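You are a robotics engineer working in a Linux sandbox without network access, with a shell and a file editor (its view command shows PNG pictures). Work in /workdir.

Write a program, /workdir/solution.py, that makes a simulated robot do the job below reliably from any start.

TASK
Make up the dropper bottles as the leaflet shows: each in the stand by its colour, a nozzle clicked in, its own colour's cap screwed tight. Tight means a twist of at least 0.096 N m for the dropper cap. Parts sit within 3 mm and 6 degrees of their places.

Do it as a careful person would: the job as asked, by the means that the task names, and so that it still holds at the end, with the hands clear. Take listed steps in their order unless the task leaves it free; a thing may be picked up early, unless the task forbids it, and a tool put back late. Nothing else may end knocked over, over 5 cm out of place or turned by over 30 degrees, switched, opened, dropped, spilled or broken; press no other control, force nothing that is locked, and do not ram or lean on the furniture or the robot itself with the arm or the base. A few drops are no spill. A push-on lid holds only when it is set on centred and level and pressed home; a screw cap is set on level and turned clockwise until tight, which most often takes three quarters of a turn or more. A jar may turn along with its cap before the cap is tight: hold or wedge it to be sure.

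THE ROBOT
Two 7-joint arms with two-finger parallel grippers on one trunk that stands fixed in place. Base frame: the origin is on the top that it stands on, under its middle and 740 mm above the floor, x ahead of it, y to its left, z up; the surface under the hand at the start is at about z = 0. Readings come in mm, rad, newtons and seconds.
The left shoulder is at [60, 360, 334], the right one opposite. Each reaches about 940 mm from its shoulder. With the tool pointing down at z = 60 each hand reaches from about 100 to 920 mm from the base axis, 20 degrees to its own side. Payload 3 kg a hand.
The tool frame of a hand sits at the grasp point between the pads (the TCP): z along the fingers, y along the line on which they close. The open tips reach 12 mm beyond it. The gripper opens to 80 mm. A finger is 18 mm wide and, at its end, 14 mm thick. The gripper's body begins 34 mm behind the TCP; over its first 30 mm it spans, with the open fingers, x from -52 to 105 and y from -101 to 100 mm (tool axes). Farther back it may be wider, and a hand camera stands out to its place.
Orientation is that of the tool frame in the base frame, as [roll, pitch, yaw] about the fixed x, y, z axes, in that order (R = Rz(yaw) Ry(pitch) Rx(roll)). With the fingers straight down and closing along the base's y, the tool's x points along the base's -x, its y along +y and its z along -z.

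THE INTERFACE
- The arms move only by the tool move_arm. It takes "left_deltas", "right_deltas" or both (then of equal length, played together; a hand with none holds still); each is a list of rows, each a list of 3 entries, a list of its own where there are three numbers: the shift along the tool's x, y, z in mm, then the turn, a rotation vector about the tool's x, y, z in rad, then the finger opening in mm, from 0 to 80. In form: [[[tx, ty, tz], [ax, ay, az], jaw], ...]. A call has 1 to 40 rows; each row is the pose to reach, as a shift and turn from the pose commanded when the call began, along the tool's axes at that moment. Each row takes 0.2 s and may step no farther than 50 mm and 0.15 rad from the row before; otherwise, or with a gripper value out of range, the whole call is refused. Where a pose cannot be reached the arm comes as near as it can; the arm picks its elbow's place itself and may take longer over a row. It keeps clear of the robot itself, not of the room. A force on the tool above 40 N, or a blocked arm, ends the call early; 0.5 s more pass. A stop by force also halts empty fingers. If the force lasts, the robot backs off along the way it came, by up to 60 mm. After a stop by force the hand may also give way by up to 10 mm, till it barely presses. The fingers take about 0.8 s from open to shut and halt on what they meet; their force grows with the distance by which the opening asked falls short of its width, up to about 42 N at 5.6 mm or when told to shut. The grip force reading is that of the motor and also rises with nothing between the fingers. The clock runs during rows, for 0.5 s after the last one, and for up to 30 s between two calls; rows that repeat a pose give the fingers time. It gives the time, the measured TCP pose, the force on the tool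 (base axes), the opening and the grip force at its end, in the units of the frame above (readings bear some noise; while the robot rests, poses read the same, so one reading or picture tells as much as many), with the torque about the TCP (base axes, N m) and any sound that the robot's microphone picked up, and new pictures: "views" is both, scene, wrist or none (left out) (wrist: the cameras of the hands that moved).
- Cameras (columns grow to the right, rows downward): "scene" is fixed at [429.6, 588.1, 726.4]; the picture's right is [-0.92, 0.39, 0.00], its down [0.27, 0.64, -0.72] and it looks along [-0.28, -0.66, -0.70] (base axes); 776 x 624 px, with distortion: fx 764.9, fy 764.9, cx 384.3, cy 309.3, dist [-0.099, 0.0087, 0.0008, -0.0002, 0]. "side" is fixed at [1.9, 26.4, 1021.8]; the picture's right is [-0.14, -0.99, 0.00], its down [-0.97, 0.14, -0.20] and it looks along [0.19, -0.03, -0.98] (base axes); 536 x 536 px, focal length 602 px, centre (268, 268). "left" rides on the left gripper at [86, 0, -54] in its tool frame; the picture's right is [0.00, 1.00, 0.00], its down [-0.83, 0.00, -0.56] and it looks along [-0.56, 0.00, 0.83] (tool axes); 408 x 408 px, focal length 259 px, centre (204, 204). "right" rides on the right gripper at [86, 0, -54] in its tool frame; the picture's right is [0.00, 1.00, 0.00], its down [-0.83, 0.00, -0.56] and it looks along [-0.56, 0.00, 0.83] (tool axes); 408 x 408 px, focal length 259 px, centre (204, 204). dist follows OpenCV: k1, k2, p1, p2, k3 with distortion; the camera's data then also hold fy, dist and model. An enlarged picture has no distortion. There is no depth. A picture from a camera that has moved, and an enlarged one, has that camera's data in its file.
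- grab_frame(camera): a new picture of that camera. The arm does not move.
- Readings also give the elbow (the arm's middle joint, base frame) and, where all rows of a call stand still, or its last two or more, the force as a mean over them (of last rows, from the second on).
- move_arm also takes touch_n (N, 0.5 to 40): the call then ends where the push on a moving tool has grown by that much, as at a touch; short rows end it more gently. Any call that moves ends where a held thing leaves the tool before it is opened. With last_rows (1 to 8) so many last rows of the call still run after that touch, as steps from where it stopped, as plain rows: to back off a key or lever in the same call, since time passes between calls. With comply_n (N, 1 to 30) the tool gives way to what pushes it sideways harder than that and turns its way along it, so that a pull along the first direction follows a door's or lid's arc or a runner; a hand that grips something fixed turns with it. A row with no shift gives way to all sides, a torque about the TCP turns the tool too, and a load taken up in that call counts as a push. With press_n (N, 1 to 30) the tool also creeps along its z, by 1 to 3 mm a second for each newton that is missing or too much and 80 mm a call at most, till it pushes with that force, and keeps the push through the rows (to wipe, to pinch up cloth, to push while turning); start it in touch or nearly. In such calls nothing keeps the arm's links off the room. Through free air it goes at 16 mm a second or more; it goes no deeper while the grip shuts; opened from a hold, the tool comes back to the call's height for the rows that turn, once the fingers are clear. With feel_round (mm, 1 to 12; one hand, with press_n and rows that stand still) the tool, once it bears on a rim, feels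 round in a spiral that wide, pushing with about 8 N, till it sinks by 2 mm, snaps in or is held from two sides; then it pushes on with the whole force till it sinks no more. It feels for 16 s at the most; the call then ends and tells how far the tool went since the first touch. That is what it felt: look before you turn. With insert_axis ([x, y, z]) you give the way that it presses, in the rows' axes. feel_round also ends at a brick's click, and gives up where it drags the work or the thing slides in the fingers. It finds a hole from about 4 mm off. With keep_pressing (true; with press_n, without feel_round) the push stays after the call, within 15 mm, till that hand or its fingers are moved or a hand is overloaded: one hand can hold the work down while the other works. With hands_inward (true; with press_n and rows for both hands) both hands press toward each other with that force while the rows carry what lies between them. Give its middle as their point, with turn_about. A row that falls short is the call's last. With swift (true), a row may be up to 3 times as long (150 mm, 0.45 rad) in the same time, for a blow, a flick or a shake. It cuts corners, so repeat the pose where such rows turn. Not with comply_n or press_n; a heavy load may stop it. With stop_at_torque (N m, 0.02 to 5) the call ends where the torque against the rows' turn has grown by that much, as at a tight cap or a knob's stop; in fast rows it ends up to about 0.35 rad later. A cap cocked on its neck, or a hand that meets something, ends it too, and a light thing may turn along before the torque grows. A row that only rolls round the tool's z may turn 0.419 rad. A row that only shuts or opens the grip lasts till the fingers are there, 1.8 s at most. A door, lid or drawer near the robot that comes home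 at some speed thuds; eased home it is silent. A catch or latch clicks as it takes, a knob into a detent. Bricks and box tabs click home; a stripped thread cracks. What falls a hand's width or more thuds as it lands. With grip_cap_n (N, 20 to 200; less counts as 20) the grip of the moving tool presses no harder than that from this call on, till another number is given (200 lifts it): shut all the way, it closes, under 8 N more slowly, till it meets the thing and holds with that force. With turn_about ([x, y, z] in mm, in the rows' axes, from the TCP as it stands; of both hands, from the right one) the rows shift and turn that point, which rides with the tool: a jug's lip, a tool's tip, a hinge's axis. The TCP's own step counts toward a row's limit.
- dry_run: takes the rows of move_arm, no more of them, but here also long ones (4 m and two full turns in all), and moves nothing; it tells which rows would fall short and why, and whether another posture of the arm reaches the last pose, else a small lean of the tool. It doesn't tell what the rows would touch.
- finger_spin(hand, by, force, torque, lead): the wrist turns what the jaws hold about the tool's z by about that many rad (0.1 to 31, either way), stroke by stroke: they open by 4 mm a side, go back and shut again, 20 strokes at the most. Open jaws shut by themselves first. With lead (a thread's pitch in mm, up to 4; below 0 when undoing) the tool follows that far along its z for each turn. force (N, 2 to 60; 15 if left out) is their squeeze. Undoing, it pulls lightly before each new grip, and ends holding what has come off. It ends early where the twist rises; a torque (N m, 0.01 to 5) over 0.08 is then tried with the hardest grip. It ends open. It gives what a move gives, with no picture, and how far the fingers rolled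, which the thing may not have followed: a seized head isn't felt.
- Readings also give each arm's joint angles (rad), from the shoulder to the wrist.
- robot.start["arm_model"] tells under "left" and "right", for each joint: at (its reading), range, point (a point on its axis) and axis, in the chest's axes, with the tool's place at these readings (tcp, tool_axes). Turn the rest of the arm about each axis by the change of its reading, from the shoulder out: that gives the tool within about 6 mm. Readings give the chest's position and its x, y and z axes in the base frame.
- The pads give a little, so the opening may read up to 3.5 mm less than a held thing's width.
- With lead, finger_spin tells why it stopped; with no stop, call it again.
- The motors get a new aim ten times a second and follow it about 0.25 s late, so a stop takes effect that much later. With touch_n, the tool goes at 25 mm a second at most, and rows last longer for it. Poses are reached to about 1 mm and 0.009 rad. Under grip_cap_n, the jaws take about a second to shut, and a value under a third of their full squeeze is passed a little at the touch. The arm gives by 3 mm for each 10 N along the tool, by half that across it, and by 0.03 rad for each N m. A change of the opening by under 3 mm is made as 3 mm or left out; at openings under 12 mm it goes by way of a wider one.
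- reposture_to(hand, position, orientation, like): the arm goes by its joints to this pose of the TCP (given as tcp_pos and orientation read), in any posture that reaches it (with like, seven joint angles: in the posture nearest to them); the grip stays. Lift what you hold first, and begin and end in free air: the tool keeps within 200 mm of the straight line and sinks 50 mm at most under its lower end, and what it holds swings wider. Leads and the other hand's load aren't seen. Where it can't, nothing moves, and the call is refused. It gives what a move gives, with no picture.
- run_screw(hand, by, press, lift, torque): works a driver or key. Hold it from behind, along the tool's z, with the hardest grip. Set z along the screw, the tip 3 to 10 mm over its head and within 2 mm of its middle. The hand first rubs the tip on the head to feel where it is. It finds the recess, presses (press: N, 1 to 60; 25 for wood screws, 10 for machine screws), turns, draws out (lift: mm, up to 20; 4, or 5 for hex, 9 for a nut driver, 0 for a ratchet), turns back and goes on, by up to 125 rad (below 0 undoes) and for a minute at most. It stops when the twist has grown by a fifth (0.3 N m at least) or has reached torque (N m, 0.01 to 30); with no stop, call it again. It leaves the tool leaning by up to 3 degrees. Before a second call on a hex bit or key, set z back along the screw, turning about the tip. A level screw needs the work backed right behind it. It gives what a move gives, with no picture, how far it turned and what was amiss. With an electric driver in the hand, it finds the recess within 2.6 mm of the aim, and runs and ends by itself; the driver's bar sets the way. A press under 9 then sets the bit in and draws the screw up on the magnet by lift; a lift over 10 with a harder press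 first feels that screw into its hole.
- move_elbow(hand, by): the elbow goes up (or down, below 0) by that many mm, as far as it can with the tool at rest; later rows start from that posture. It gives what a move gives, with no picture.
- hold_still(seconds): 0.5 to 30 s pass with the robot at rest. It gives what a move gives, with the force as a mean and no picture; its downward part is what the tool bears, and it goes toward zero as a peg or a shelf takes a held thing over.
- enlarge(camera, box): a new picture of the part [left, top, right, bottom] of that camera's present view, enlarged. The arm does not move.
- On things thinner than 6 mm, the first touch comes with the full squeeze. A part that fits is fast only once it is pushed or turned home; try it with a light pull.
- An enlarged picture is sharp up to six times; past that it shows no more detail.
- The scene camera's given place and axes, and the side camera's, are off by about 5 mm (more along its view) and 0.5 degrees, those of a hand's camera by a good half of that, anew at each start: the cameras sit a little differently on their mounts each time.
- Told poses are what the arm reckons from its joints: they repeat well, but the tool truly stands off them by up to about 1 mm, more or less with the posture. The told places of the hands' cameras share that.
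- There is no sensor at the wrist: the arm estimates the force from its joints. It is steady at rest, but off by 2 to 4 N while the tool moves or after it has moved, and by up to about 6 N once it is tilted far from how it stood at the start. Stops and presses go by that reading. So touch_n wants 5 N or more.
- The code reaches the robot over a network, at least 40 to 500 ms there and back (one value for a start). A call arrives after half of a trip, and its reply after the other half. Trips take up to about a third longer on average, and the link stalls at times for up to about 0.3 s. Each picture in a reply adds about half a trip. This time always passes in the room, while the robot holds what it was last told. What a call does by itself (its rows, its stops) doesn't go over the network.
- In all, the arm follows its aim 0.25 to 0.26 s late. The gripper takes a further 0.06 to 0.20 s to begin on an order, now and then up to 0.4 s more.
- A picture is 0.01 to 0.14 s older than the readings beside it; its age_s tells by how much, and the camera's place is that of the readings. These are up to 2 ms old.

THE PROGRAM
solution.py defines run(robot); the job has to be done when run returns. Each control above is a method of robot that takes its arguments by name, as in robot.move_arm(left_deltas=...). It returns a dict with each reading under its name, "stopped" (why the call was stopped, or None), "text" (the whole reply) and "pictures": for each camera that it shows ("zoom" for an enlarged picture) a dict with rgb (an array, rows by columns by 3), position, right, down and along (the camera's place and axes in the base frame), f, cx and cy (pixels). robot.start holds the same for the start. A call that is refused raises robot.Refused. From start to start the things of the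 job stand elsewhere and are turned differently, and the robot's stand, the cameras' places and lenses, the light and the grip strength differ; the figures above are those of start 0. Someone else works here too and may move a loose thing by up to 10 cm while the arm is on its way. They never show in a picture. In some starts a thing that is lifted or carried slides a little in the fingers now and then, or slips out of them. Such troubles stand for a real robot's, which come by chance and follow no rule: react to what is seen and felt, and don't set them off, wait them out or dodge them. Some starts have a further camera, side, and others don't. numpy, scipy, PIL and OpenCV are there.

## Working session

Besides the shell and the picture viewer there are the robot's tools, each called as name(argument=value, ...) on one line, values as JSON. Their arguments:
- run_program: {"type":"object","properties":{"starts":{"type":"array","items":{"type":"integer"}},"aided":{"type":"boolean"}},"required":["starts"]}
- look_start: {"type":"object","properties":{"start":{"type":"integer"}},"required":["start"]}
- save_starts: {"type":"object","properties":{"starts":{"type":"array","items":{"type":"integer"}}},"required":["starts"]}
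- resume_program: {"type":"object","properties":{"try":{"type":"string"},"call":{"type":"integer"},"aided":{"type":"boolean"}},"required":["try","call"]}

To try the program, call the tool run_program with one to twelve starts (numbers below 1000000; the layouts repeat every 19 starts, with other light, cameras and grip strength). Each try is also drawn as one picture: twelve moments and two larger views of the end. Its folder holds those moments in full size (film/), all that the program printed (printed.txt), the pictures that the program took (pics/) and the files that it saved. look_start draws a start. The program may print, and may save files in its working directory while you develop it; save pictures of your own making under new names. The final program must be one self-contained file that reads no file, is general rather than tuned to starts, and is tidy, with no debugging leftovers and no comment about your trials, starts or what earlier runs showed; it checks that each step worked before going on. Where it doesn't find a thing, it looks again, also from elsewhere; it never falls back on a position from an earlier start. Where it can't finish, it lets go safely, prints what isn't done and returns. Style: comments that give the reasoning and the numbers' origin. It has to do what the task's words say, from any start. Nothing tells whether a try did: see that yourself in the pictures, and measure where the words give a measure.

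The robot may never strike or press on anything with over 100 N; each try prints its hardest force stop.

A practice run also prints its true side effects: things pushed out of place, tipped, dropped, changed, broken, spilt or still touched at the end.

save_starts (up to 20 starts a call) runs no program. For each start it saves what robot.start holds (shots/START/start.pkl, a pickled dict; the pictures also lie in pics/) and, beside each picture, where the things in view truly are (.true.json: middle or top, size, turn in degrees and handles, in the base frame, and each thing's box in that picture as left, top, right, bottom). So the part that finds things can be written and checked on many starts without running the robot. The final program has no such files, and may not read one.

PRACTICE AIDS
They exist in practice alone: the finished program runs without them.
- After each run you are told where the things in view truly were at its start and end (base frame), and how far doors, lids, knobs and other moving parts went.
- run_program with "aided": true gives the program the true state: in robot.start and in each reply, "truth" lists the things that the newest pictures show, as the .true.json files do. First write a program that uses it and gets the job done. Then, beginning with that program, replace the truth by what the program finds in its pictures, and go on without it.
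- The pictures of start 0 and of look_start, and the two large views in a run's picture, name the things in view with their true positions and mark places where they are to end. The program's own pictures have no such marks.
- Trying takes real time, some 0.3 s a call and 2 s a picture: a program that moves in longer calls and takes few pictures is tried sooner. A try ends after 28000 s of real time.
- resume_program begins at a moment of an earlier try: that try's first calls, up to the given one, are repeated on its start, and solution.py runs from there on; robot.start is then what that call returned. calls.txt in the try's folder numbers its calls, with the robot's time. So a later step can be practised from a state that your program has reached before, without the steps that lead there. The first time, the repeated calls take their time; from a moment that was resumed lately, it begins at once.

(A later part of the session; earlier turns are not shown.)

View /workdir/v/a.png

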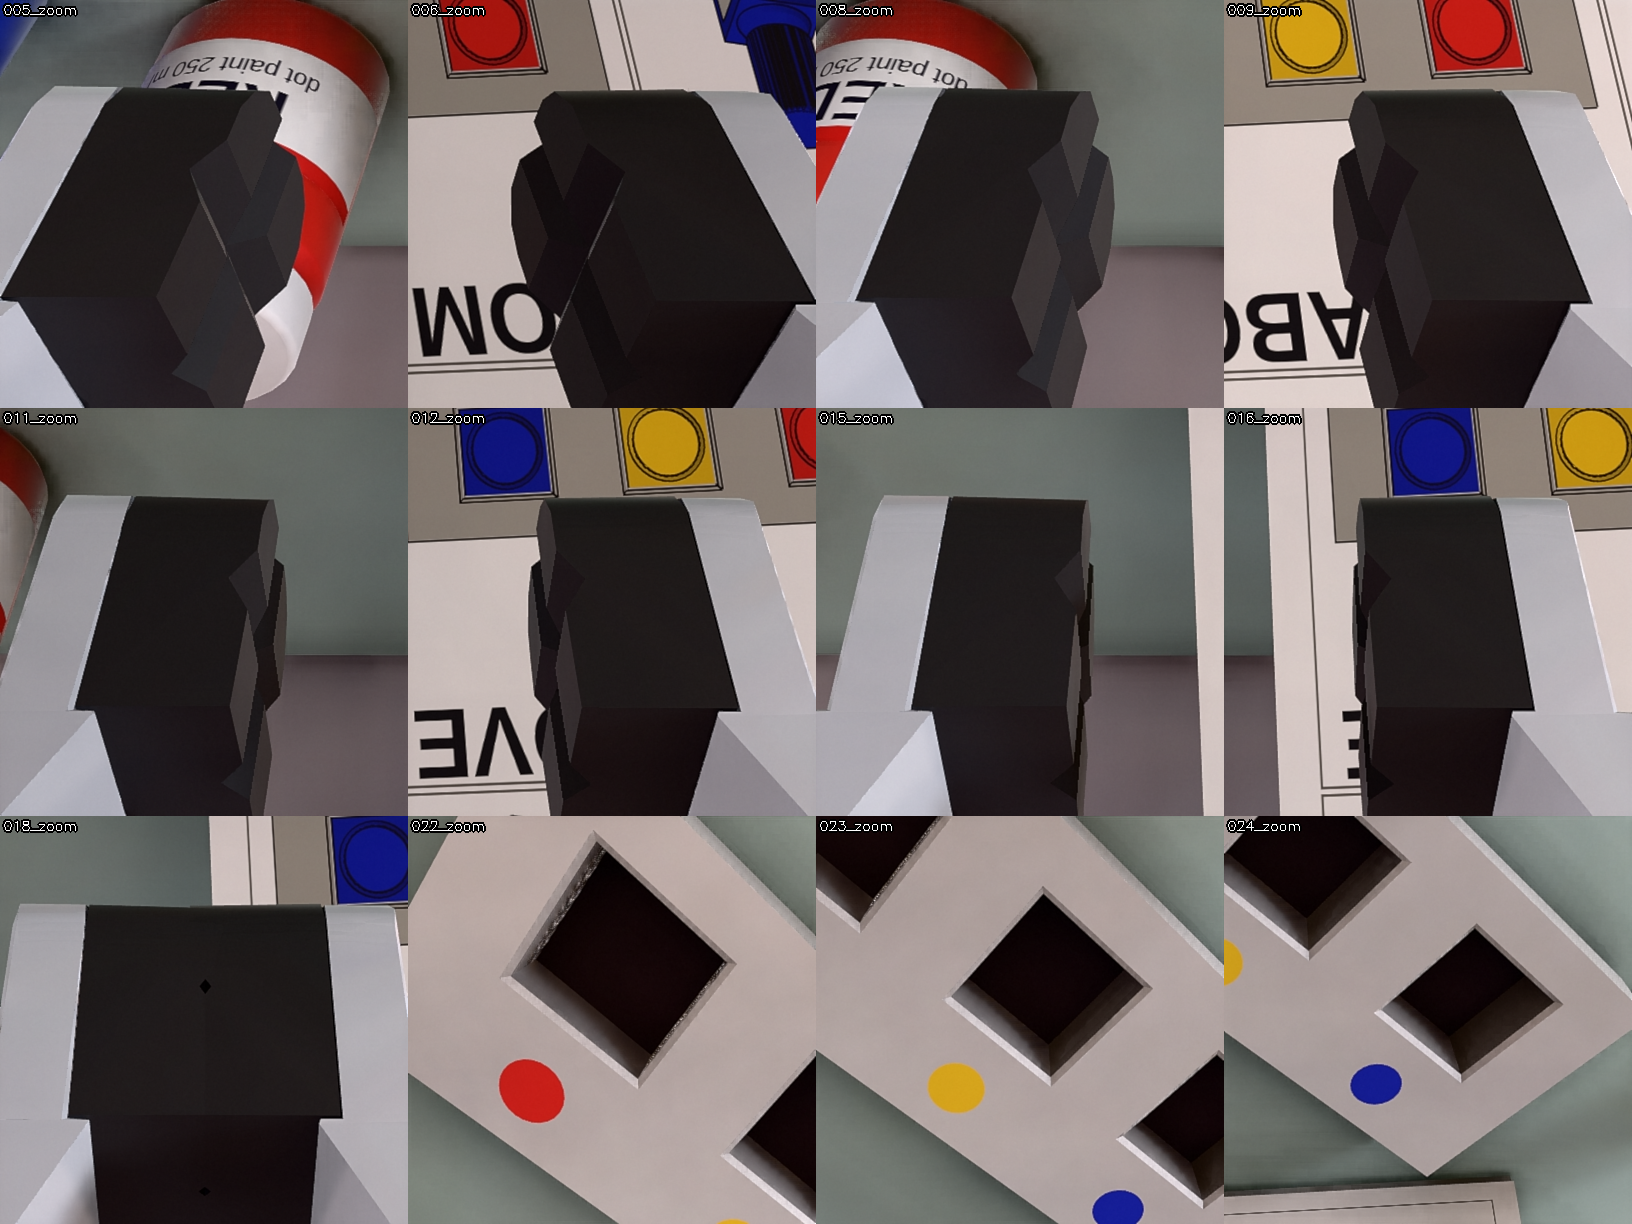

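View /workdir/v/b.png

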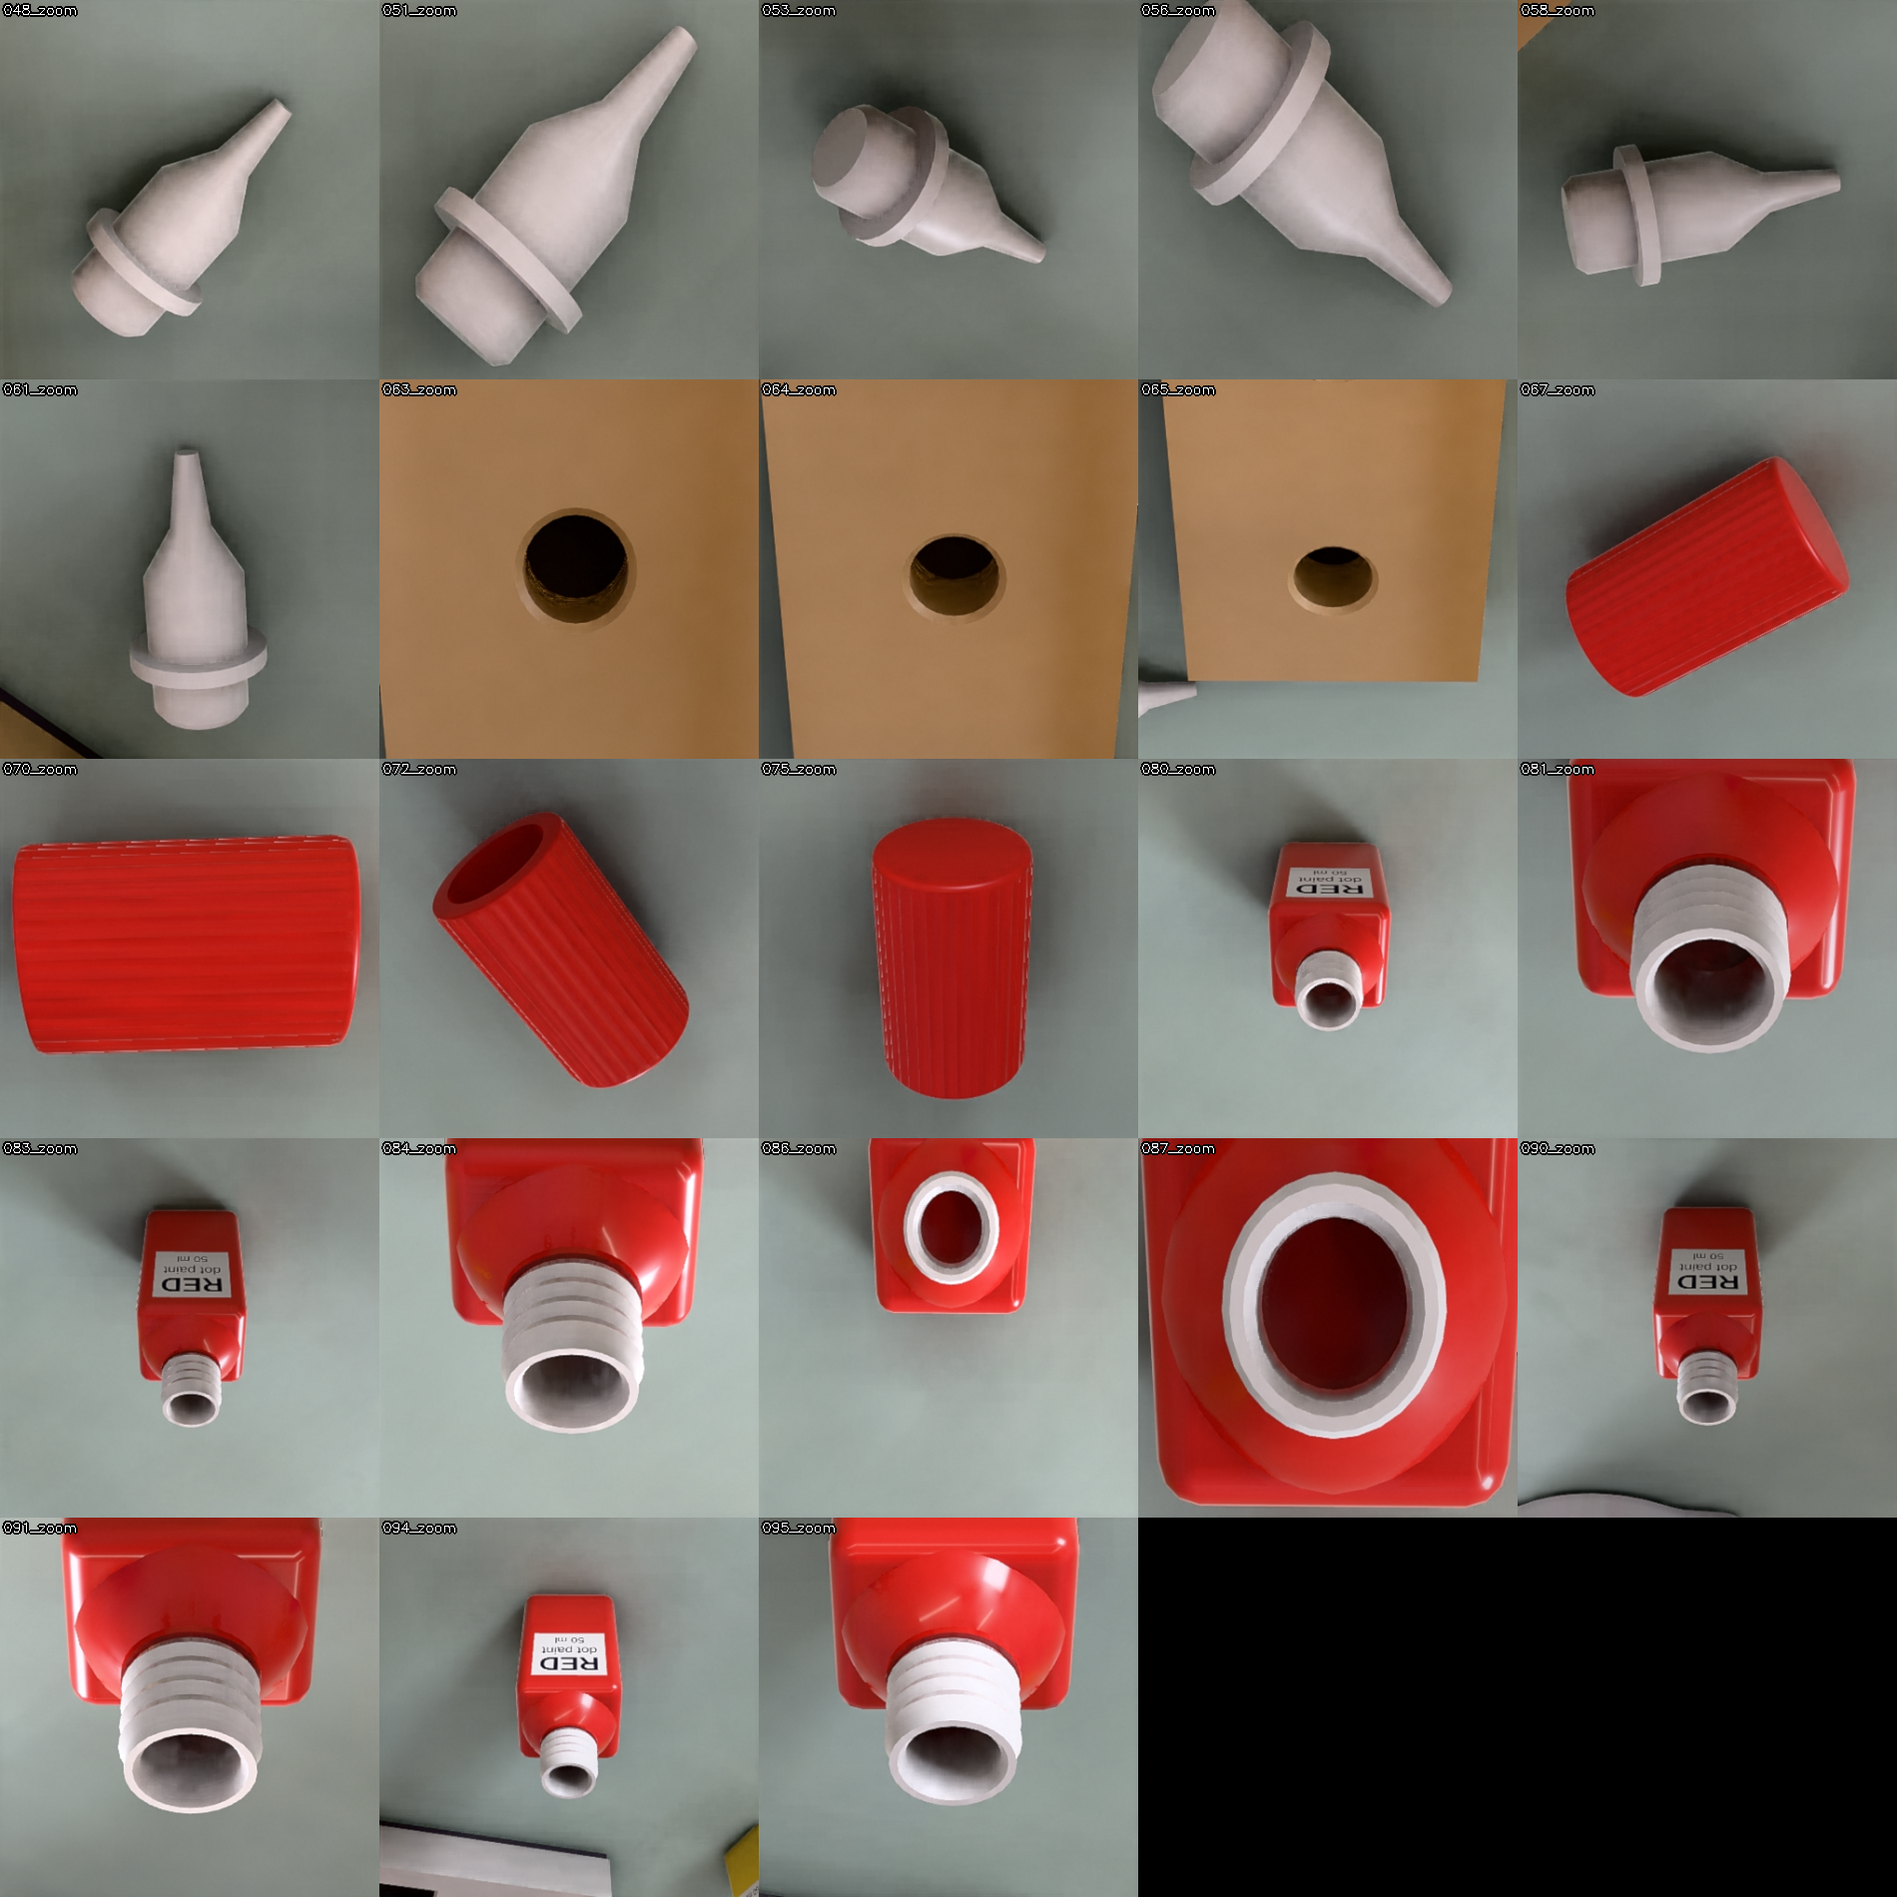

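```bash
cd /workdir; cat > ba1.py <<'E'
import pickle,numpy as np,cv2
from scipy.spatial.transform import Rotation as Rot
from scipy.optimize import least_squares
np.set_printoptions(precision=3,suppress=True,linewidth=160)
L=pickle.load(open('runs/004_start1/log.pkl','rb'))
Z=[e[3]['pictures']['zoom'] for e in L if e[0]=='zoom']
RD=[e[3] for e in L if e[0]=='zoom']
print(RD[0].keys())
def camR(c):
    M=np.c_[c['right'],c['down'],c['along']]; u,_,v=np.linalg.svd(M); return u@v
def pj(c,P,k):
    R=camR(c); q=(P-c['position'])@R
    q=(q-k[:3])@Rot.from_rotvec(k[3:6]).as_matrix()
    return np.stack([c['cx']+c['f']*(1+k[6])*q[...,0]/q[...,2],c['cy']+c['f']*(1+k[6])*q[...,1]/q[...,2]],-1)
obs=[]
for i in range(9,27):
    c=Z[i]; hsv=cv2.cvtColor(c['rgb'],cv2.COLOR_RGB2HSV)
    j=(i-9)%3
    H=hsv[...,0].astype(int)
    m=(hsv[...,1]>130)&(hsv[...,2]>70)&[(H<8)|(H>172),(H>15)&(H<35),(H>105)&(H<130)][j]
    n,lab,st,ce=cv2.connectedComponentsWithStats(m.astype(np.uint8))
    cs=[k for k in range(1,n) if st[k,4]>150 and st[k,0]>0 and st[k,1]>0 and st[k,0]+st[k,2]<408 and st[k,1]+st[k,3]<408]
    if not cs: continue
    k=min(cs,key=lambda k:np.linalg.norm(ce[k]-204))
    obs.append((i,j,ce[k]+0.5,st[k,4]))
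S=np.array([350,29,26.]); c,s=np.cos(np.radians(48)),np.sin(np.radians(48)); ex=np.array([c,s,0]); ey=np.array([-s,c,0])
P0=np.array([S+k*60*ex-28*ey for k in(-1,0,1)])
def res(x,ff):
    k=np.r_[x[:6],x[6]*ff]; P=x[7:].reshape(3,3)
    return np.r_[np.concatenate([(pj(Z[i],P[j],k)-uv)/Z[i]['f']*np.linalg.norm(P[j]-Z[i]['position']) for i,j,uv,_ in obs]),x[6]*1e-3]
for ff in (1,0):
    r=least_squares(res,np.r_[np.zeros(7),P0.ravel()],args=(ff,))
    print('cal',r.x[:3],np.degrees(r.x[3:6]),r.x[6]); P=r.x[7:].reshape(3,3); print(P); print(np.c_[(P-S)@ex,(P-S)@ey]); print(r.fun[:-1].reshape(-1,2).T)
    print('sd',np.sqrt(np.diag(np.linalg.inv(r.jac.T@r.jac)))[:6]*0.15*np.array([1,1,1,57,57,57]))
pickle.dump(np.r_[r.x[:6],0],open('cal1.pkl','wb'))
E
python3 ba1.py
```

```text
dict_keys(['stopped', 'text', '5.10 times; it has an f, cx and cy of its own', 'pictures'])
cal [0.449 0.958 0.431] [-0.237 -0.108 -0.183] 0.0017749750390604962
[[328.059 -37.313  31.227]
 [370.78   10.387  31.294]
 [413.394  58.082  31.432]]
[[-63.962 -28.067]
 [  0.072 -27.897]
 [ 64.031 -27.652]]
[[ 0.085  0.115  0.05   0.006  0.009 -0.     0.089 -0.076 -0.121 -0.041 -0.127 -0.086 -0.034  0.006  0.009  0.113  0.002  0.005]
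 [ 0.013 -0.031 -0.076 -0.051 -0.107 -0.12   0.052  0.108  0.135 -0.04  -0.009 -0.026 -0.006  0.083  0.102  0.046 -0.061 -0.017]]
sd [ 0.898  8.503 12.643  0.128  0.277  0.231]
cal [ 0.52   1.468 -0.148] [-0.267 -0.131 -0.161] -9.652547209446913e-17
[[328.022 -37.293  32.357]
 [370.767  10.373  32.4  ]
 [413.416  58.055  32.547]]
[[-63.972 -28.026]
 [  0.053 -27.897]
 [ 64.026 -27.686]]
[[ 0.075  0.112  0.043  0.021  0.008  0.007  0.081 -0.074 -0.138 -0.049 -0.127 -0.075 -0.009  0.004  0.005  0.127  0.    -0.01 ]
 [ 0.024 -0.031 -0.082 -0.066 -0.106 -0.112  0.069  0.108  0.13  -0.053 -0.006 -0.025 -0.013  0.076  0.103  0.05  -0.058 -0.013]]
sd [ 0.882  8.484 12.665  0.099  0.272  0.225]
```

```bash
cd /workdir; cat > meas.py <<'E'
import pickle,numpy as np,cv2
from scipy.spatial.transform import Rotation as Rot
from scipy.optimize import least_squares
np.set_printoptions(precision=3,suppress=True,linewidth=160)
exec(open('ba1.py').read().split('def res')[0].replace('print(RD[0].keys())',''))
def res(x):
    k=np.r_[x[:6],0]; P=np.c_[x[6:].reshape(3,2),[26.1]*3]
    return np.concatenate([(pj(Z[i],P[j],k)-uv)/Z[i]['f']*np.linalg.norm(P[j]-Z[i]['position']) for i,j,uv,_ in obs])
r=least_squares(res,np.r_[np.zeros(6),P0[:,:2].ravel()]); K=r.x[:6]; DOTS=np.c_[r.x[6:].reshape(3,2),[26.1]*3]
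class View:
    def __init__(s,c,k=K):
        A=camR(c); s.o=c['position']+A@k[:3]; s.A=A@Rot.from_rotvec(k[3:]).as_matrix(); s.f=c['f']; s.c=np.array([c['cx']-.5,c['cy']-.5]); s.rgb=c['rgb']
        s.img=cv2.GaussianBlur(np.log(c['rgb'].astype(np.float32)+15),(0,0),0.8)
    def project(s,P):
        q=(P-s.o)@s.A; return s.c+s.f*q[...,:2]/q[...,2:]
def ring(r,z,n=64):
    t=np.arange(n)*2*np.pi/n; return np.c_[r*np.cos(t),r*np.sin(t),np.full(n,z)]
def outline_idx(v,pieces,sp=4):
    H=[]
    for P in pieces:
        uv=v.project(P); idx=cv2.convexHull(uv.astype(np.float32),returnPoints=False).ravel(); H.append((idx,uv[idx]))
    out=[];off=0
    for k,(idx,uv) in enumerate(H):
        e=np.roll(uv,-1,0)-uv; l=np.linalg.norm(e,axis=1)+1e-9; cum=np.r_[0,np.cumsum(l)]
        s=np.arange(0.5,cum[-1],sp); i=np.searchsorted(cum,s)-1; t=(s-cum[i])/l[i]
        n=np.c_[e[i,1],-e[i,0]]/l[i,None]; p=uv[i]+t[:,None]*e[i]
        ok=(p>3).all(1)&(p<404).all(1)
        for m,(_,o) in enumerate(H):
            if m!=k: ok&=np.array([cv2.pointPolygonTest(o.astype(np.float32),tuple(map(float,x)),True)<-1.5 for x in p])
        out.append(np.c_[idx[i]+off,np.roll(idx,-1)[i]+off,t,n,p][ok]); off+=len(pieces[k])
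    return np.vstack(out)
def search(v,p,n,L):
    d=np.arange(-L-1,L+1.01,0.5); g=(p[:,None]+n[:,None]*d[None,:,None]).astype(np.float32)
    s=cv2.remap(v.img,g[...,0],g[...,1],cv2.INTER_LINEAR,borderMode=cv2.BORDER_REPLICATE)
    e=np.linalg.norm(s[:,2:]-s[:,:-2],axis=2); d=d[1:-1]
    i=np.argmax(e[:,1:-1],1)+1; r=np.arange(len(p)); a,b,c=e[r,i-1],e[r,i],e[r,i+1]
    return d[i]+0.5*np.clip(0.5*(a-c)/(a-2*b+c-1e-9),-1,1),b
def fit(views,model,x,Ls=(25,15,8,4,3,2),prior=None):
    x=np.array(x,float); x0=x.copy()
    for L in Ls:
        S=[]
        for j,v in enumerate(views):
            o=outline_idx(v,model(x,j)); d,w=search(v,o[:,5:7],o[:,3:5],L); S.append((o,o[:,5:7]+d[:,None]*o[:,3:5],np.minimum(w/0.08,1)))
        def f(x):
            R=[]
            for j,(v,(o,e,w)) in enumerate(zip(views,S)):
                P=np.vstack(model(x,j)); X=P[o[:,0].astype(int)]*(1-o[:,2:3])+P[o[:,1].astype(int)]*o[:,2:3]
                R.append(w*((v.project(X)-e)*o[:,3:5]).sum(1))
            return np.r_[np.concatenate(R),(x-x0)*(0.05 if prior is None else prior)]
        r=least_squares(f,x,loss='cauchy',f_scale=max(L/4,0.5),max_nfev=15); x=r.x
    print('med res',np.median(abs(r.fun)))
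    return x
def draw(views,model,x,name):
    ims=[]
    for j,v in enumerate(views):
        im=v.rgb[...,::-1].copy()
        for p in outline_idx(v,model(x,j))[:,5:7]: cv2.circle(im,(int(round(p[0])),int(round(p[1]))),0,(0,255,0),-1)
        ims.append(im)
    while len(ims)%3: ims.append(ims[0]*0)
    cv2.imwrite(name,np.vstack([np.hstack(ims[i:i+3]) for i in range(0,len(ims),3)]))
def axframe(az,el):
    a=np.array([np.cos(az)*np.cos(el),np.sin(az)*np.cos(el),np.sin(el)]); y=np.array([-np.sin(az),np.cos(az),0]); return np.c_[np.cross(y,a),y,a]
if __name__=='__main__':
    print(K[:3],np.degrees(K[3:]),DOTS)
    V=[View(c) for c in Z[27:33]]
    def noz(x,j):
        R=axframe(x[3],x[4]); rp,lp,ch,cr,rf,tf,rb,zb,rc,zc,rt,zt=x[5:17]
        off=x[17+3*j:20+3*j]*0.1
        pcs=[[(rp-cr,-lp),(rp,-lp+ch),(rp,0)],[(rf,0),(rf,tf)],[(rb,tf),(rb,zb),(rc,zc)],[(rc,zc),(rt,zt)]]
        return [np.vstack([ring(*q) for q in pc])@R.T+x[:3]+off for pc in pcs]
    az=np.radians(-177)
    best=None
    x=np.r_[296,-118,8,np.radians(130),-0.26,6,7,1.2,1,8.5,2,6,11,2.5,17,1.5,26,np.zeros(18)]
    # initial: triangulate by hand from the first view
    v=V[0]
    def onp(v,uv,z):
        d=v.A@np.r_[(np.array(uv)-v.c)/v.f,1]; return v.o+d*(z-v.o[2])/d[2]
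    a=onp(v,(152,285),8.2); b=onp(v,(305,112),1.5); x[:3]=a; x[3]=np.arctan2(*(b-a)[1::-1]); print(a,b)
    pr=np.r_[[0.01]*5,[3]*12,[2]*18]
    x=fit(V,noz,x,prior=pr); x=fit(V,noz,x,Ls=(4,3,2,2),prior=np.r_[[0.01]*17,[1]*18])
    print('nozzle',x[:3],np.degrees(x[3:5]),dict(zip('rp,lp,ch,cr,rf,tf,rb,zb,rc,zc,rt,zt'.split(','),x[5:17].round(2))),x[17:]*.1)
    draw(V,noz,x,'v/a.png')
    V=[View(c) for c in Z[36:40]]
    def cap(x,j):
        R=axframe(x[3],x[4]); r,l,b1,b2=x[5:9]; off=x[9+3*j:12+3*j]*.1
        return [np.vstack([ring(*q) for q in [(r-b1,-l/2),(r,-l/2+b1),(r,l/2-b2),(r-b2*.3,l/2-b2*.3),(r-b2,l/2)]])@R.T+x[:3]+off]
    x=np.r_[411,-350,13,np.radians(-147+360),0,13,43,.5,1.5,np.zeros(12)]
    x=fit(V,cap,x,prior=np.r_[[.01]*7,1,1,[1]*12]); print('cap',x[:3],np.degrees(x[3:5]),x[5:9],x[9:]*.1); draw(V,cap,x,'v/b.png')
    V=[View(c) for c in Z[40:50]]
    def bot(x,j):
        hw,rc,h,rb,rn,zn,zt=x[4:11]; off=x[11+3*(j//2):14+3*(j//2)]*.1
        def sq(hw,rc,z): 
            r=ring(rc,z,32)+1e-6; r[:,:2]+=np.sign(r[:,:2])*(hw-rc); return r
        body=np.vstack([sq(hw-rb,rc-rb+.01,0),sq(hw,rc,rb),sq(hw,rc,h-rb),sq(hw-.3*rb,rc-.3*rb,h-.3*rb),sq(hw-rb,rc-rb+.01,h)])
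        R=Rot.from_euler('z',x[3]).as_matrix()
        return [P@R.T+x[:3]+off for P in (body,np.vstack([ring(16,h),ring(rn,zn)]),np.vstack([ring(rn,zn),ring(rn,zt)]))]
    x=np.r_[245,188,0,np.radians(-118),17,3,58,2,8.5,64,78,np.zeros(15)]
    x=fit(V,bot,x,prior=np.r_[[.01]*11,[1]*15]); print('bottle',x[:3],np.degrees(x[3]),x[4:11],x[11:]*.1); draw(V,bot,x,'v/c.png')
E
python3 meas.py
```

```text
[ 0.528 -2.017  5.302] [-0.239 -0.135 -0.155] [[328.038 -37.218  26.1  ]
 [370.751  10.398  26.1  ]
 [413.407  58.059  26.1  ]]
[ 304.093 -124.821    8.2  ] [ 285.531 -108.04     1.5  ]
med res 0.10075790050883299
med res 0.09675622579541318
nozzle [ 304.28  -124.95     8.021] [137.435 -15.229] {'rp': np.float64(5.86), 'lp': np.float64(7.02), 'ch': np.float64(1.23), 'cr': np.float64(1.04), 'rf': np.float64(8.35), 'tf': np.float64(2.07), 'rb': np.float64(6.06), 'zb': np.float64(11.03), 'rc': np.float64(2.46), 'zc': np.float64(17.05), 'rt': np.float64(1.35), 'zt': np.float64(26.07)} [ 0.168 -0.102  0.092  0.017  0.153 -0.125 -0.007 -0.003  0.228 -0.138 -0.001 -0.2    0.009  0.274  0.012 -0.015  0.003 -0.014]
med res 0.22362750473801768
cap [ 415.898 -347.153    6.663] [213.795   6.402] [14.732 40.519  6.205  5.772] [ -0.007   0.654  -2.387  -2.389  -1.091   0.006  -0.008  -0.001  -0.005   0.018 -11.644  -5.746]
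med res 0.3336692130787321
bottle [245.832 187.479  40.645] -118.44530016501417 [ 16.662   4.028  14.072   1.624   8.056 550.796  37.133] [ 1.392  1.711 -4.384  1.946  2.965 -3.249 -0.176 -0.02   0.351  0.004 -0.004  0.007  0.006  0.109 -0.013]
```

```bash
cd /workdir; cat > meas2.py <<'E'
from meas import *
V=[View(c) for c in Z[36:40]]
def cap(x,j):
    R=axframe(x[3],x[4]); r,l,b1,b2=x[5:9]; off=x[9+3*j:12+3*j]*.1
    return [np.vstack([ring(*q) for q in [(r-b1,-l/2),(r,-l/2+b1),(r,l/2-b2),(r-b2*.3,l/2-b2*.3),(r-b2,l/2)]])@R.T+x[:3]+off]
x=np.r_[411,-350,13,np.radians(123),0,13,43,.5,1.5,np.zeros(12)]
x=fit(V,cap,x,Ls=(12,8,4,3,2),prior=np.r_[[.01]*7,1,1,[1]*12]); print('cap',x[:3],np.degrees(x[3:5]),x[5:9],x[9:]*.1); draw(V,cap,x,'v/b.png')
V=[View(c) for c in Z[40:50]]
def bot(x,j):
    hw,rc,h,rb,rn,zn,zt=x[4:11]; off=x[11+3*(j//2):14+3*(j//2)]*.1
    def sq(hw,rc,z): 
        r=ring(rc,z,32)+1e-6; r[:,:2]+=np.sign(r[:,:2])*(hw-rc); return r
    body=np.vstack([sq(hw-rb,rc-rb+.01,0),sq(hw,rc,rb),sq(hw,rc,h-rb),sq(hw-.3*rb,rc-.3*rb,h-.3*rb),sq(hw-rb,rc-rb+.01,h)])
    R=Rot.from_euler('z',x[3]).as_matrix()
    return [P@R.T+x[:3]+off for P in (body,np.vstack([ring(16,h),ring(rn,zn)]),np.vstack([ring(rn,zn),ring(rn,zt-3),ring(rn-.5,zt)]))]
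x=np.r_[245,188,0,np.radians(-118),17,3,58,2,8.7,64,78,np.zeros(15)]
x=fit(V,bot,x,Ls=(8,6,4,3,2),prior=np.r_[.1,.1,5,1,1,3,.3,3,1,10,1,[1]*15]); print('bottle',x[:3],np.degrees(x[3]),x[4:11],x[11:]*.1); draw(V[:9],bot,x,'v/c.png')
B=x[:3]
def onp(v,uv,z):
    d=v.A@np.r_[(np.array(uv)-v.c)/v.f,1]; return v.o+d*(z-v.o[2])/d[2]
# rectified top views
def rect(v,c,ex,z,half,s):
    ey=np.array([-ex[1],ex[0],0]); g=np.arange(-half,half,1/s); X,Y=np.meshgrid(g,-g)
    P=np.r_[c[:2],z]+X[...,None]*ex+Y[...,None]*ey; uv=v.project(P).astype(np.float32)
    return cv2.remap(v.rgb,uv[...,0],uv[...,1],cv2.INTER_CUBIC),g
im,g=rect(V[5],B,np.array([1,0,0.]),78,12,20); gr=im.astype(float).mean(2)
cy,cx=240,240; Y,X=np.mgrid[:480,:480]; r=np.hypot(X-240,Y-240)/20
print([(round(a,2),int(gr[(r>a)&(r<a+.2)].mean())) for a in np.arange(5,10,.2)])
ex=(DOTS[2]-DOTS[0])/np.linalg.norm(DOTS[2]-DOTS[0]); ey=np.array([-ex[1],ex[0],0])
ims=[]
for i in (10,13,19):
    im,g=rect(View(Z[i]),DOTS[1]+28*ey,ex,26,48,6); ims.append(im[...,::-1]); gr=im.astype(float).mean(2)
    for nm,pr,sg in(('y',gr[:,288-20:288+20].mean(1),-1),('x',gr[288-70:288-30].mean(0),1)):
        d=np.gradient(pr); k=[j for j in range(2,len(d)-2) if abs(d[j])>1.2 and abs(d[j])==abs(d[j-2:j+3]).max()]
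        print(nm,[(round(sg*g[j],1),round(d[j])) for j in k])
cv2.imwrite('v/a.png',np.hstack(ims))
E
python3 meas2.py | sed 's/np.float64//g'
```

```text
med res 0.2627956358796145
cap [ 412.212 -350.59    12.792] [123.424   0.058] [13.03  43.109  0.467  1.598] [-0.036 -0.003 -0.351  0.011  0.097 -0.741 -0.007 -0.004  0.03   0.025 -0.014 -0.012]
med res 0.3274885159809394
bottle [245.773 187.489   1.657] -118.40792772445698 [16.647  4.243 52.858  1.322  8.685 64.    75.99 ] [-0.021 -0.056 -0.02  -0.003  0.137  0.014 -0.12  -0.033  0.4    0.016  0.013 -0.007  0.063  0.106  0.006]
[((5.0), 34), ((5.2), 39), ((5.4), 48), ((5.6), 61), ((5.8), 97), ((6.0), 143), ((6.2), 162), ((6.4), 166), ((6.6), 169), ((6.8), 177), ((7.0), 189), ((7.2), 192), ((7.4), 192), ((7.6), 192), ((7.8), 189), ((8.0), 183), ((8.2), 173), ((8.4), 138), ((8.6), 112), ((8.8), 81), ((9.0), 79), ((9.2), 80), ((9.4), 80), ((9.6), 80), ((9.8), 80)]
y [((45.8), -2), ((44.0), 29), ((43.2), 2), ((42.5), 3), ((41.7), -2), ((28.0), -26), ((26.7), -48), ((-1.3), 10), ((-4.3), 6), ((-5.7), 3), ((-6.7), 3), ((-8.2), 36), ((-9.3), 2), ((-10.3), -22), ((-20.7), -5), ((-35.8), 6), ((-44.2), -33)]
x [((-47.3), 38), ((-46.5), 18), ((-44.8), 17), ((-19.2), -3), ((-17.8), -61), ((10.0), 7), ((13.2), 3), ((15.8), 1), ((17.0), 33), ((18.0), 2), ((19.2), 19), ((45.7), -52)]
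y [((42.2), 16), ((28.3), -19), ((26.0), -25), ((21.7), -6), ((20.8), 4), ((19.2), 12), ((18.3), -18), ((-8.8), 79), ((-10.0), -20), ((-20.2), -7), ((-35.5), 8), ((-43.8), -36), ((-45.2), -32), ((-47.3), 1)]
x [((-46.2), 15), ((-44.7), 18), ((-17.7), -63), ((9.5), 6), ((13.2), 2), ((16.2), 2), ((17.2), 33), ((19.3), 20), ((45.8), -53)]
y [((42.8), -2), ((42.0), 24), ((28.2), -19), ((26.5), -16), ((25.5), -4), ((24.0), -16), ((-8.5), 58), ((-10.2), -18), ((-20.3), -5), ((-35.5), 6), ((-44.0), -43), ((-45.5), 1), ((-46.3), 2)]
x [((-47.5), 25), ((-46.2), 18), ((-44.7), 17), ((-19.0), -2), ((-17.7), -53), ((11.7), 5), ((14.0), 2), ((16.0), 2), ((17.3), 28), ((19.3), 14), ((45.8), -39)]
```

View /workdir/v/c.png

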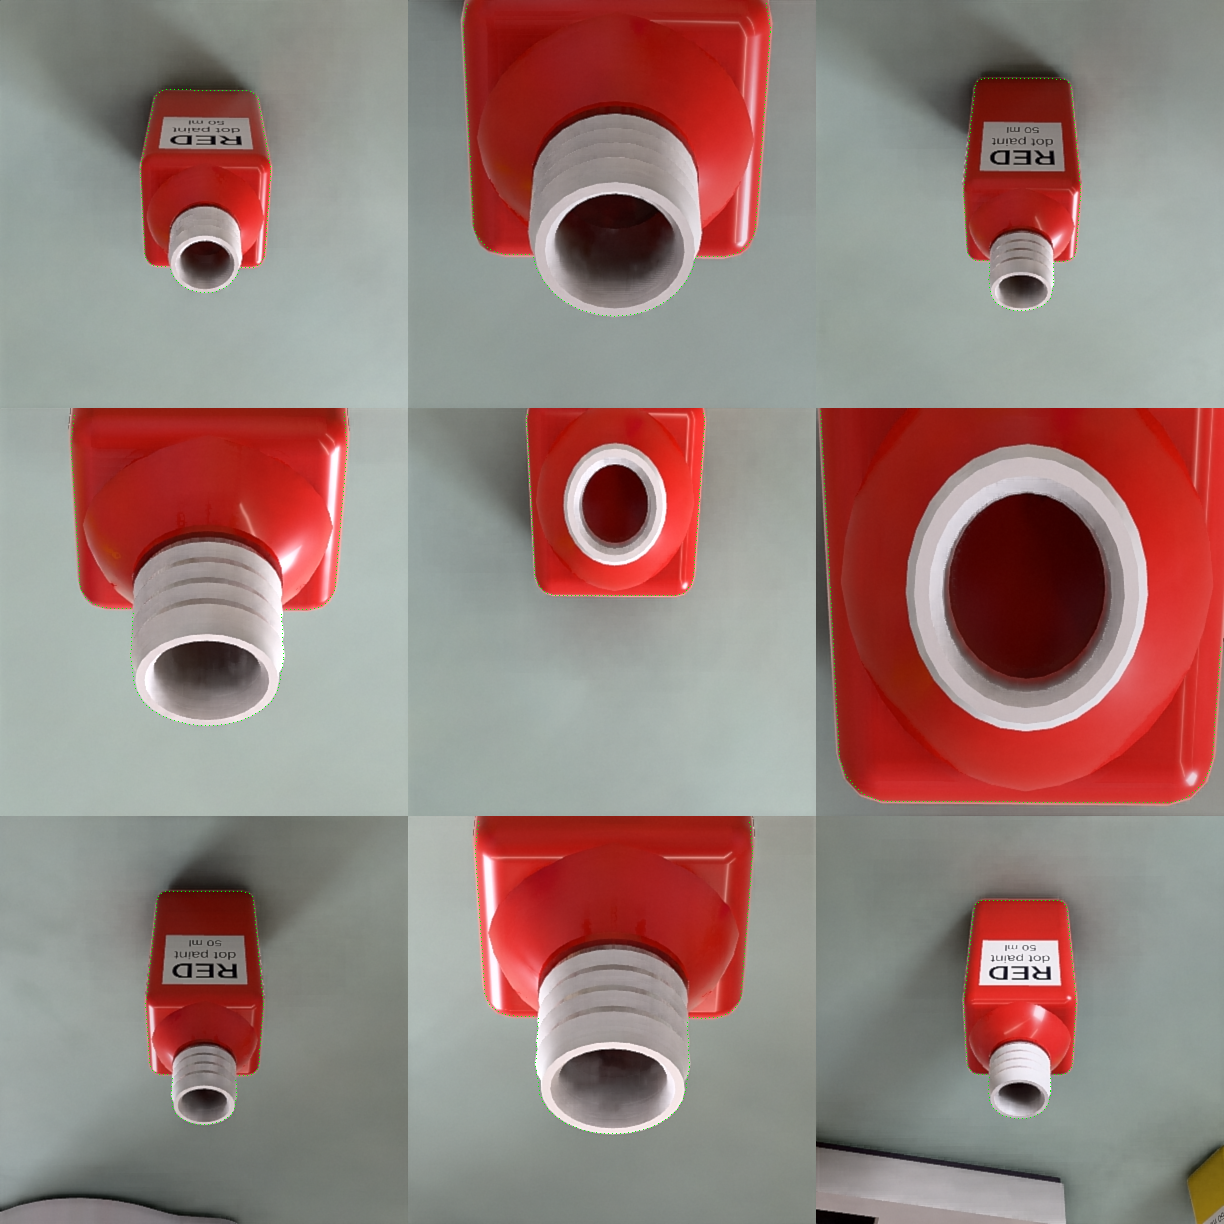

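```bash
cd /workdir; cat > meas3.py <<'E'
from meas import *
E_=[e for e in L if e[0]=='zoom'][:9]
data=[]
for n,e in enumerate(E_):
    r=e[2]; c=e[3]['pictures']['zoom']; w=r['right_grip_width']
    c=dict(c); c['position']=np.array([86,0,-54.]); 
    p,R=np.array(r['right_tcp_pos']),Rot.from_euler('xyz',r['right_orientation']).as_matrix()
    c0=e[3]['pictures']['zoom']; print(w,(c0['position']-p)@R,c0['along']@R)
    al=np.array([-.5622,0,.8270]); c['along']=al; c['right']=np.array([0,1.,0]); c['down']=np.cross(al,c['right'])
    v=View(c)
    for s in ((-1,1) if n==8 else ((-1,1)[n%2],)): data.append((v,s,w))
def seg(x,s,w):
    k=0 if s<0 else 1
    x0,ya,yb,zt,zt2=x[5*k:5*k+5]; t=np.linspace(0,1,30)[:,None]
    A=np.array([x0,s*(w/2+ya),-4.5]);B=np.array([x0,s*(w/2+yb),8]); C=np.array([7.5,s*(w/2+2),zt]);D=np.array([7.5,s*(w/2+6.5),zt2])
    return [A+t*(B-A),C+t[::3]*(D-C)]
x=np.array([8.75,7.6,7.6,11.3,11.3]*2)
for Lr in (14,8,4,3):
    S=[]
    for v,s,w in data:
        for P in seg(x,s,w):
            uv=v.project(P); d=uv[-1]-uv[0]; n=np.tile([d[1],-d[0]]/np.linalg.norm(d),(len(uv),1)); dd,ww=search(v,uv,n,Lr); S.append((uv+dd[:,None]*n,n))
    def f(x):
        R=[];i=0
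        for v,s,w in data:
            for P in seg(x,s,w): R.append(((v.project(P)-S[i][0])*S[i][1]).sum(1)); i+=1
        return R
    r=least_squares(lambda x:np.concatenate(f(x)),x,loss='cauchy'); x=r.x
print(x.reshape(2,5)); print([(round(float(np.median(q)),2),round(float(np.median(q[:len(q)//2])-np.median(q[len(q)//2:])),2)) for q in f(x)])
E
python3 meas3.py
```

```text
80.0 [ 85.6    -0.573 -54.2  ] [-0.563  0.001  0.826]
80.0 [ 85.6    -0.673 -54.2  ] [-0.563  0.001  0.826]
55.0 [ 85.6    -0.673 -54.2  ] [-0.563  0.001  0.826]
55.0 [ 85.6    -0.673 -54.3  ] [-0.563  0.001  0.826]
29.9 [ 85.6    -0.673 -54.2  ] [-0.563  0.001  0.826]
29.9 [ 85.6    -0.573 -54.2  ] [-0.563  0.001  0.826]
14.0 [ 85.6    -0.573 -54.2  ] [-0.563  0.001  0.826]
14.0 [ 85.6    -0.573 -54.2  ] [-0.563  0.001  0.826]
0.0 [ 85.6    -0.573 -54.2  ] [-0.563  0.001  0.826]
[[ 8.088  8.08   8.133 11.314 11.463]
 [ 6.497  8.657  8.668 11.538 11.662]]
[(0.35, -0.67), (0.19, -0.86), (-0.03, -0.2), (-0.15, 0.16), (-0.51, 0.36), (-0.38, -0.32), (0.26, 0.09), (0.08, -0.28), (-0.82, 0.47), (-0.1, 0.08), (-0.52, 0.9), (0.18, 0.07), (0.01, 1.27), (-0.01, 0.07), (-1.03, 0.09), (-2.68, 0.65), (0.01, -0.06), (0.48, 0.14), (0.18, -0.01), (0.28, -0.26)]
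```

```bash
cd /workdir; python3 - <<'E'
import pickle,numpy as np
from scipy.spatial.transform import Rotation as Rot
np.set_printoptions(precision=3,suppress=True,linewidth=160)
for s in range(0,19,3):
    d=pickle.load(open(f'shots/{s}/start.pkl','rb'))
    for h in('left','right'):
        c=d['pictures'][h]; p,R=np.array(d[h+'_tcp_pos']),Rot.from_euler('xyz',d[h+'_orientation']).as_matrix()
        print(s,h,(c['position']-p)@R,c['along']@R,c['right']@R,end=' | ')
    print()
E
cat > meas3b.py <<'E'
from meas import *
E_=[e for e in L if e[0]=='zoom'][:9]
ims=[]
for n,e in enumerate(E_):
    r=e[2]; c=dict(e[3]['pictures']['zoom']); w=r['right_grip_width']
    p,R=np.array(r['right_tcp_pos']),Rot.from_euler('xyz',r['right_orientation']).as_matrix()
    c['position']=(c['position']-p)@R
    for k in('right','down','along'): c[k]=c[k]@R
    v=View(c)
    for s in ((-1,1) if n==8 else ((-1,1)[n%2],)):
        Y,Zz=np.meshgrid(np.arange(-2,16,.05),np.arange(14,-10,-.05))
        P=np.stack([np.full_like(Y,8.75),s*(w/2+Y),Zz],-1); uv=v.project(P).astype(np.float32)
        im=cv2.remap(v.rgb,uv[...,0],uv[...,1],cv2.INTER_CUBIC); g=im.astype(float).mean(2)
        def edge(pr,x0,dx): 
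            d=abs(np.gradient(pr)); j=d.argmax(); ww=d[max(j-3,0):j+4]; return round(x0+dx*(ww@np.arange(max(j-3,0),j+4))/ww.sum(),2)
        print(w,s,[edge(g[a:a+30,150:260].mean(0),5.5,.05) for a in(110,220,330)],'tip',edge(g[20:90,120:170].mean(1),13,-.05),'base',edge(g[360:440,160:200].mean(1),-4,-.05))
        ims.append(im[...,::-1])
cv2.imwrite('v/a.png',np.vstack([np.hstack(ims[0::2]),np.hstack(ims[1::2])]))
E
python3 meas3b.py | sed 's/np.float64//g'
```

```text
0 left [ 85.9     0.157 -53.9  ] [-0.562  0.     0.827] [-0.001  1.    -0.   ] | 0 right [ 85.5    -0.613 -54.2  ] [-0.563  0.     0.827] [ 0.     1.    -0.001] | 
3 left [ 86.9    -0.733 -53.9  ] [-0.563 -0.001  0.826] [-0.001  1.     0.001] | 3 right [ 87.9    -0.584 -53.7  ] [-0.562  0.001  0.827] [-0.     1.    -0.001] | 
6 left [ 87.208  -0.204 -53.926] [-0.563  0.     0.826] [0.001 1.    0.   ] | 6 right [ 86.601   0.749 -54.499] [-0.562 -0.     0.827] [0.    1.    0.001] | 
9 left [ 86.201  -0.885 -54.2  ] [-0.563  0.001  0.827] [ 0.     1.    -0.001] | 9 right [ 86.992  -0.381 -54.274] [-0.561  0.002  0.828] [ 0.001  1.    -0.002] | 
12 left [ 87.     -0.526 -54.1  ] [-0.563  0.001  0.826] [-0.001  1.    -0.001] | 12 right [ 87.1     0.458 -54.3  ] [-0.563  0.     0.827] [-0.001  1.    -0.001] | 
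15 left [ 86.103   0.559 -53.9  ] [-0.563 -0.001  0.827] [-0.001  1.     0.   ] | 15 right [ 85.392  -0.086 -54.171] [-0.562 -0.001  0.827] [-0.002  1.    -0.   ] | 
18 left [ 86.7    -0.184 -54.   ] [-0.562  0.     0.827] [-0.     1.    -0.001] | 18 right [ 86.498   0.498 -54.101] [-0.563 -0.     0.827] [-0.001  1.    -0.   ] | 
80.0 -1 [(9.31), (9.3), (9.29)] tip 10.29 base -6.95
80.0 1 [(8.63), (8.66), (8.71)] tip 9.94 base -5.4
55.0 -1 [(9.54), (9.52), (9.49)] tip 9.81 base -7.55
55.0 1 [(8.73), (8.75), (8.78)] tip 11.3 base -5.48
29.9 -1 [(9.71), (9.68), (9.65)] tip 9.79 base -7.1
29.9 1 [(8.98), (8.99), (9.0)] tip 9.98 base -5.4
14.0 -1 [(9.61), (9.6), (9.58)] tip 9.79 base -6.99
14.0 1 [(9.0), (9.0), (8.99)] tip 10.12 base -5.39
0.0 -1 [(8.53), (8.52), (8.5)] tip 9.82 base -5.47
0.0 1 [(7.91), (7.9), (7.89)] tip 9.97 base -5.38
```

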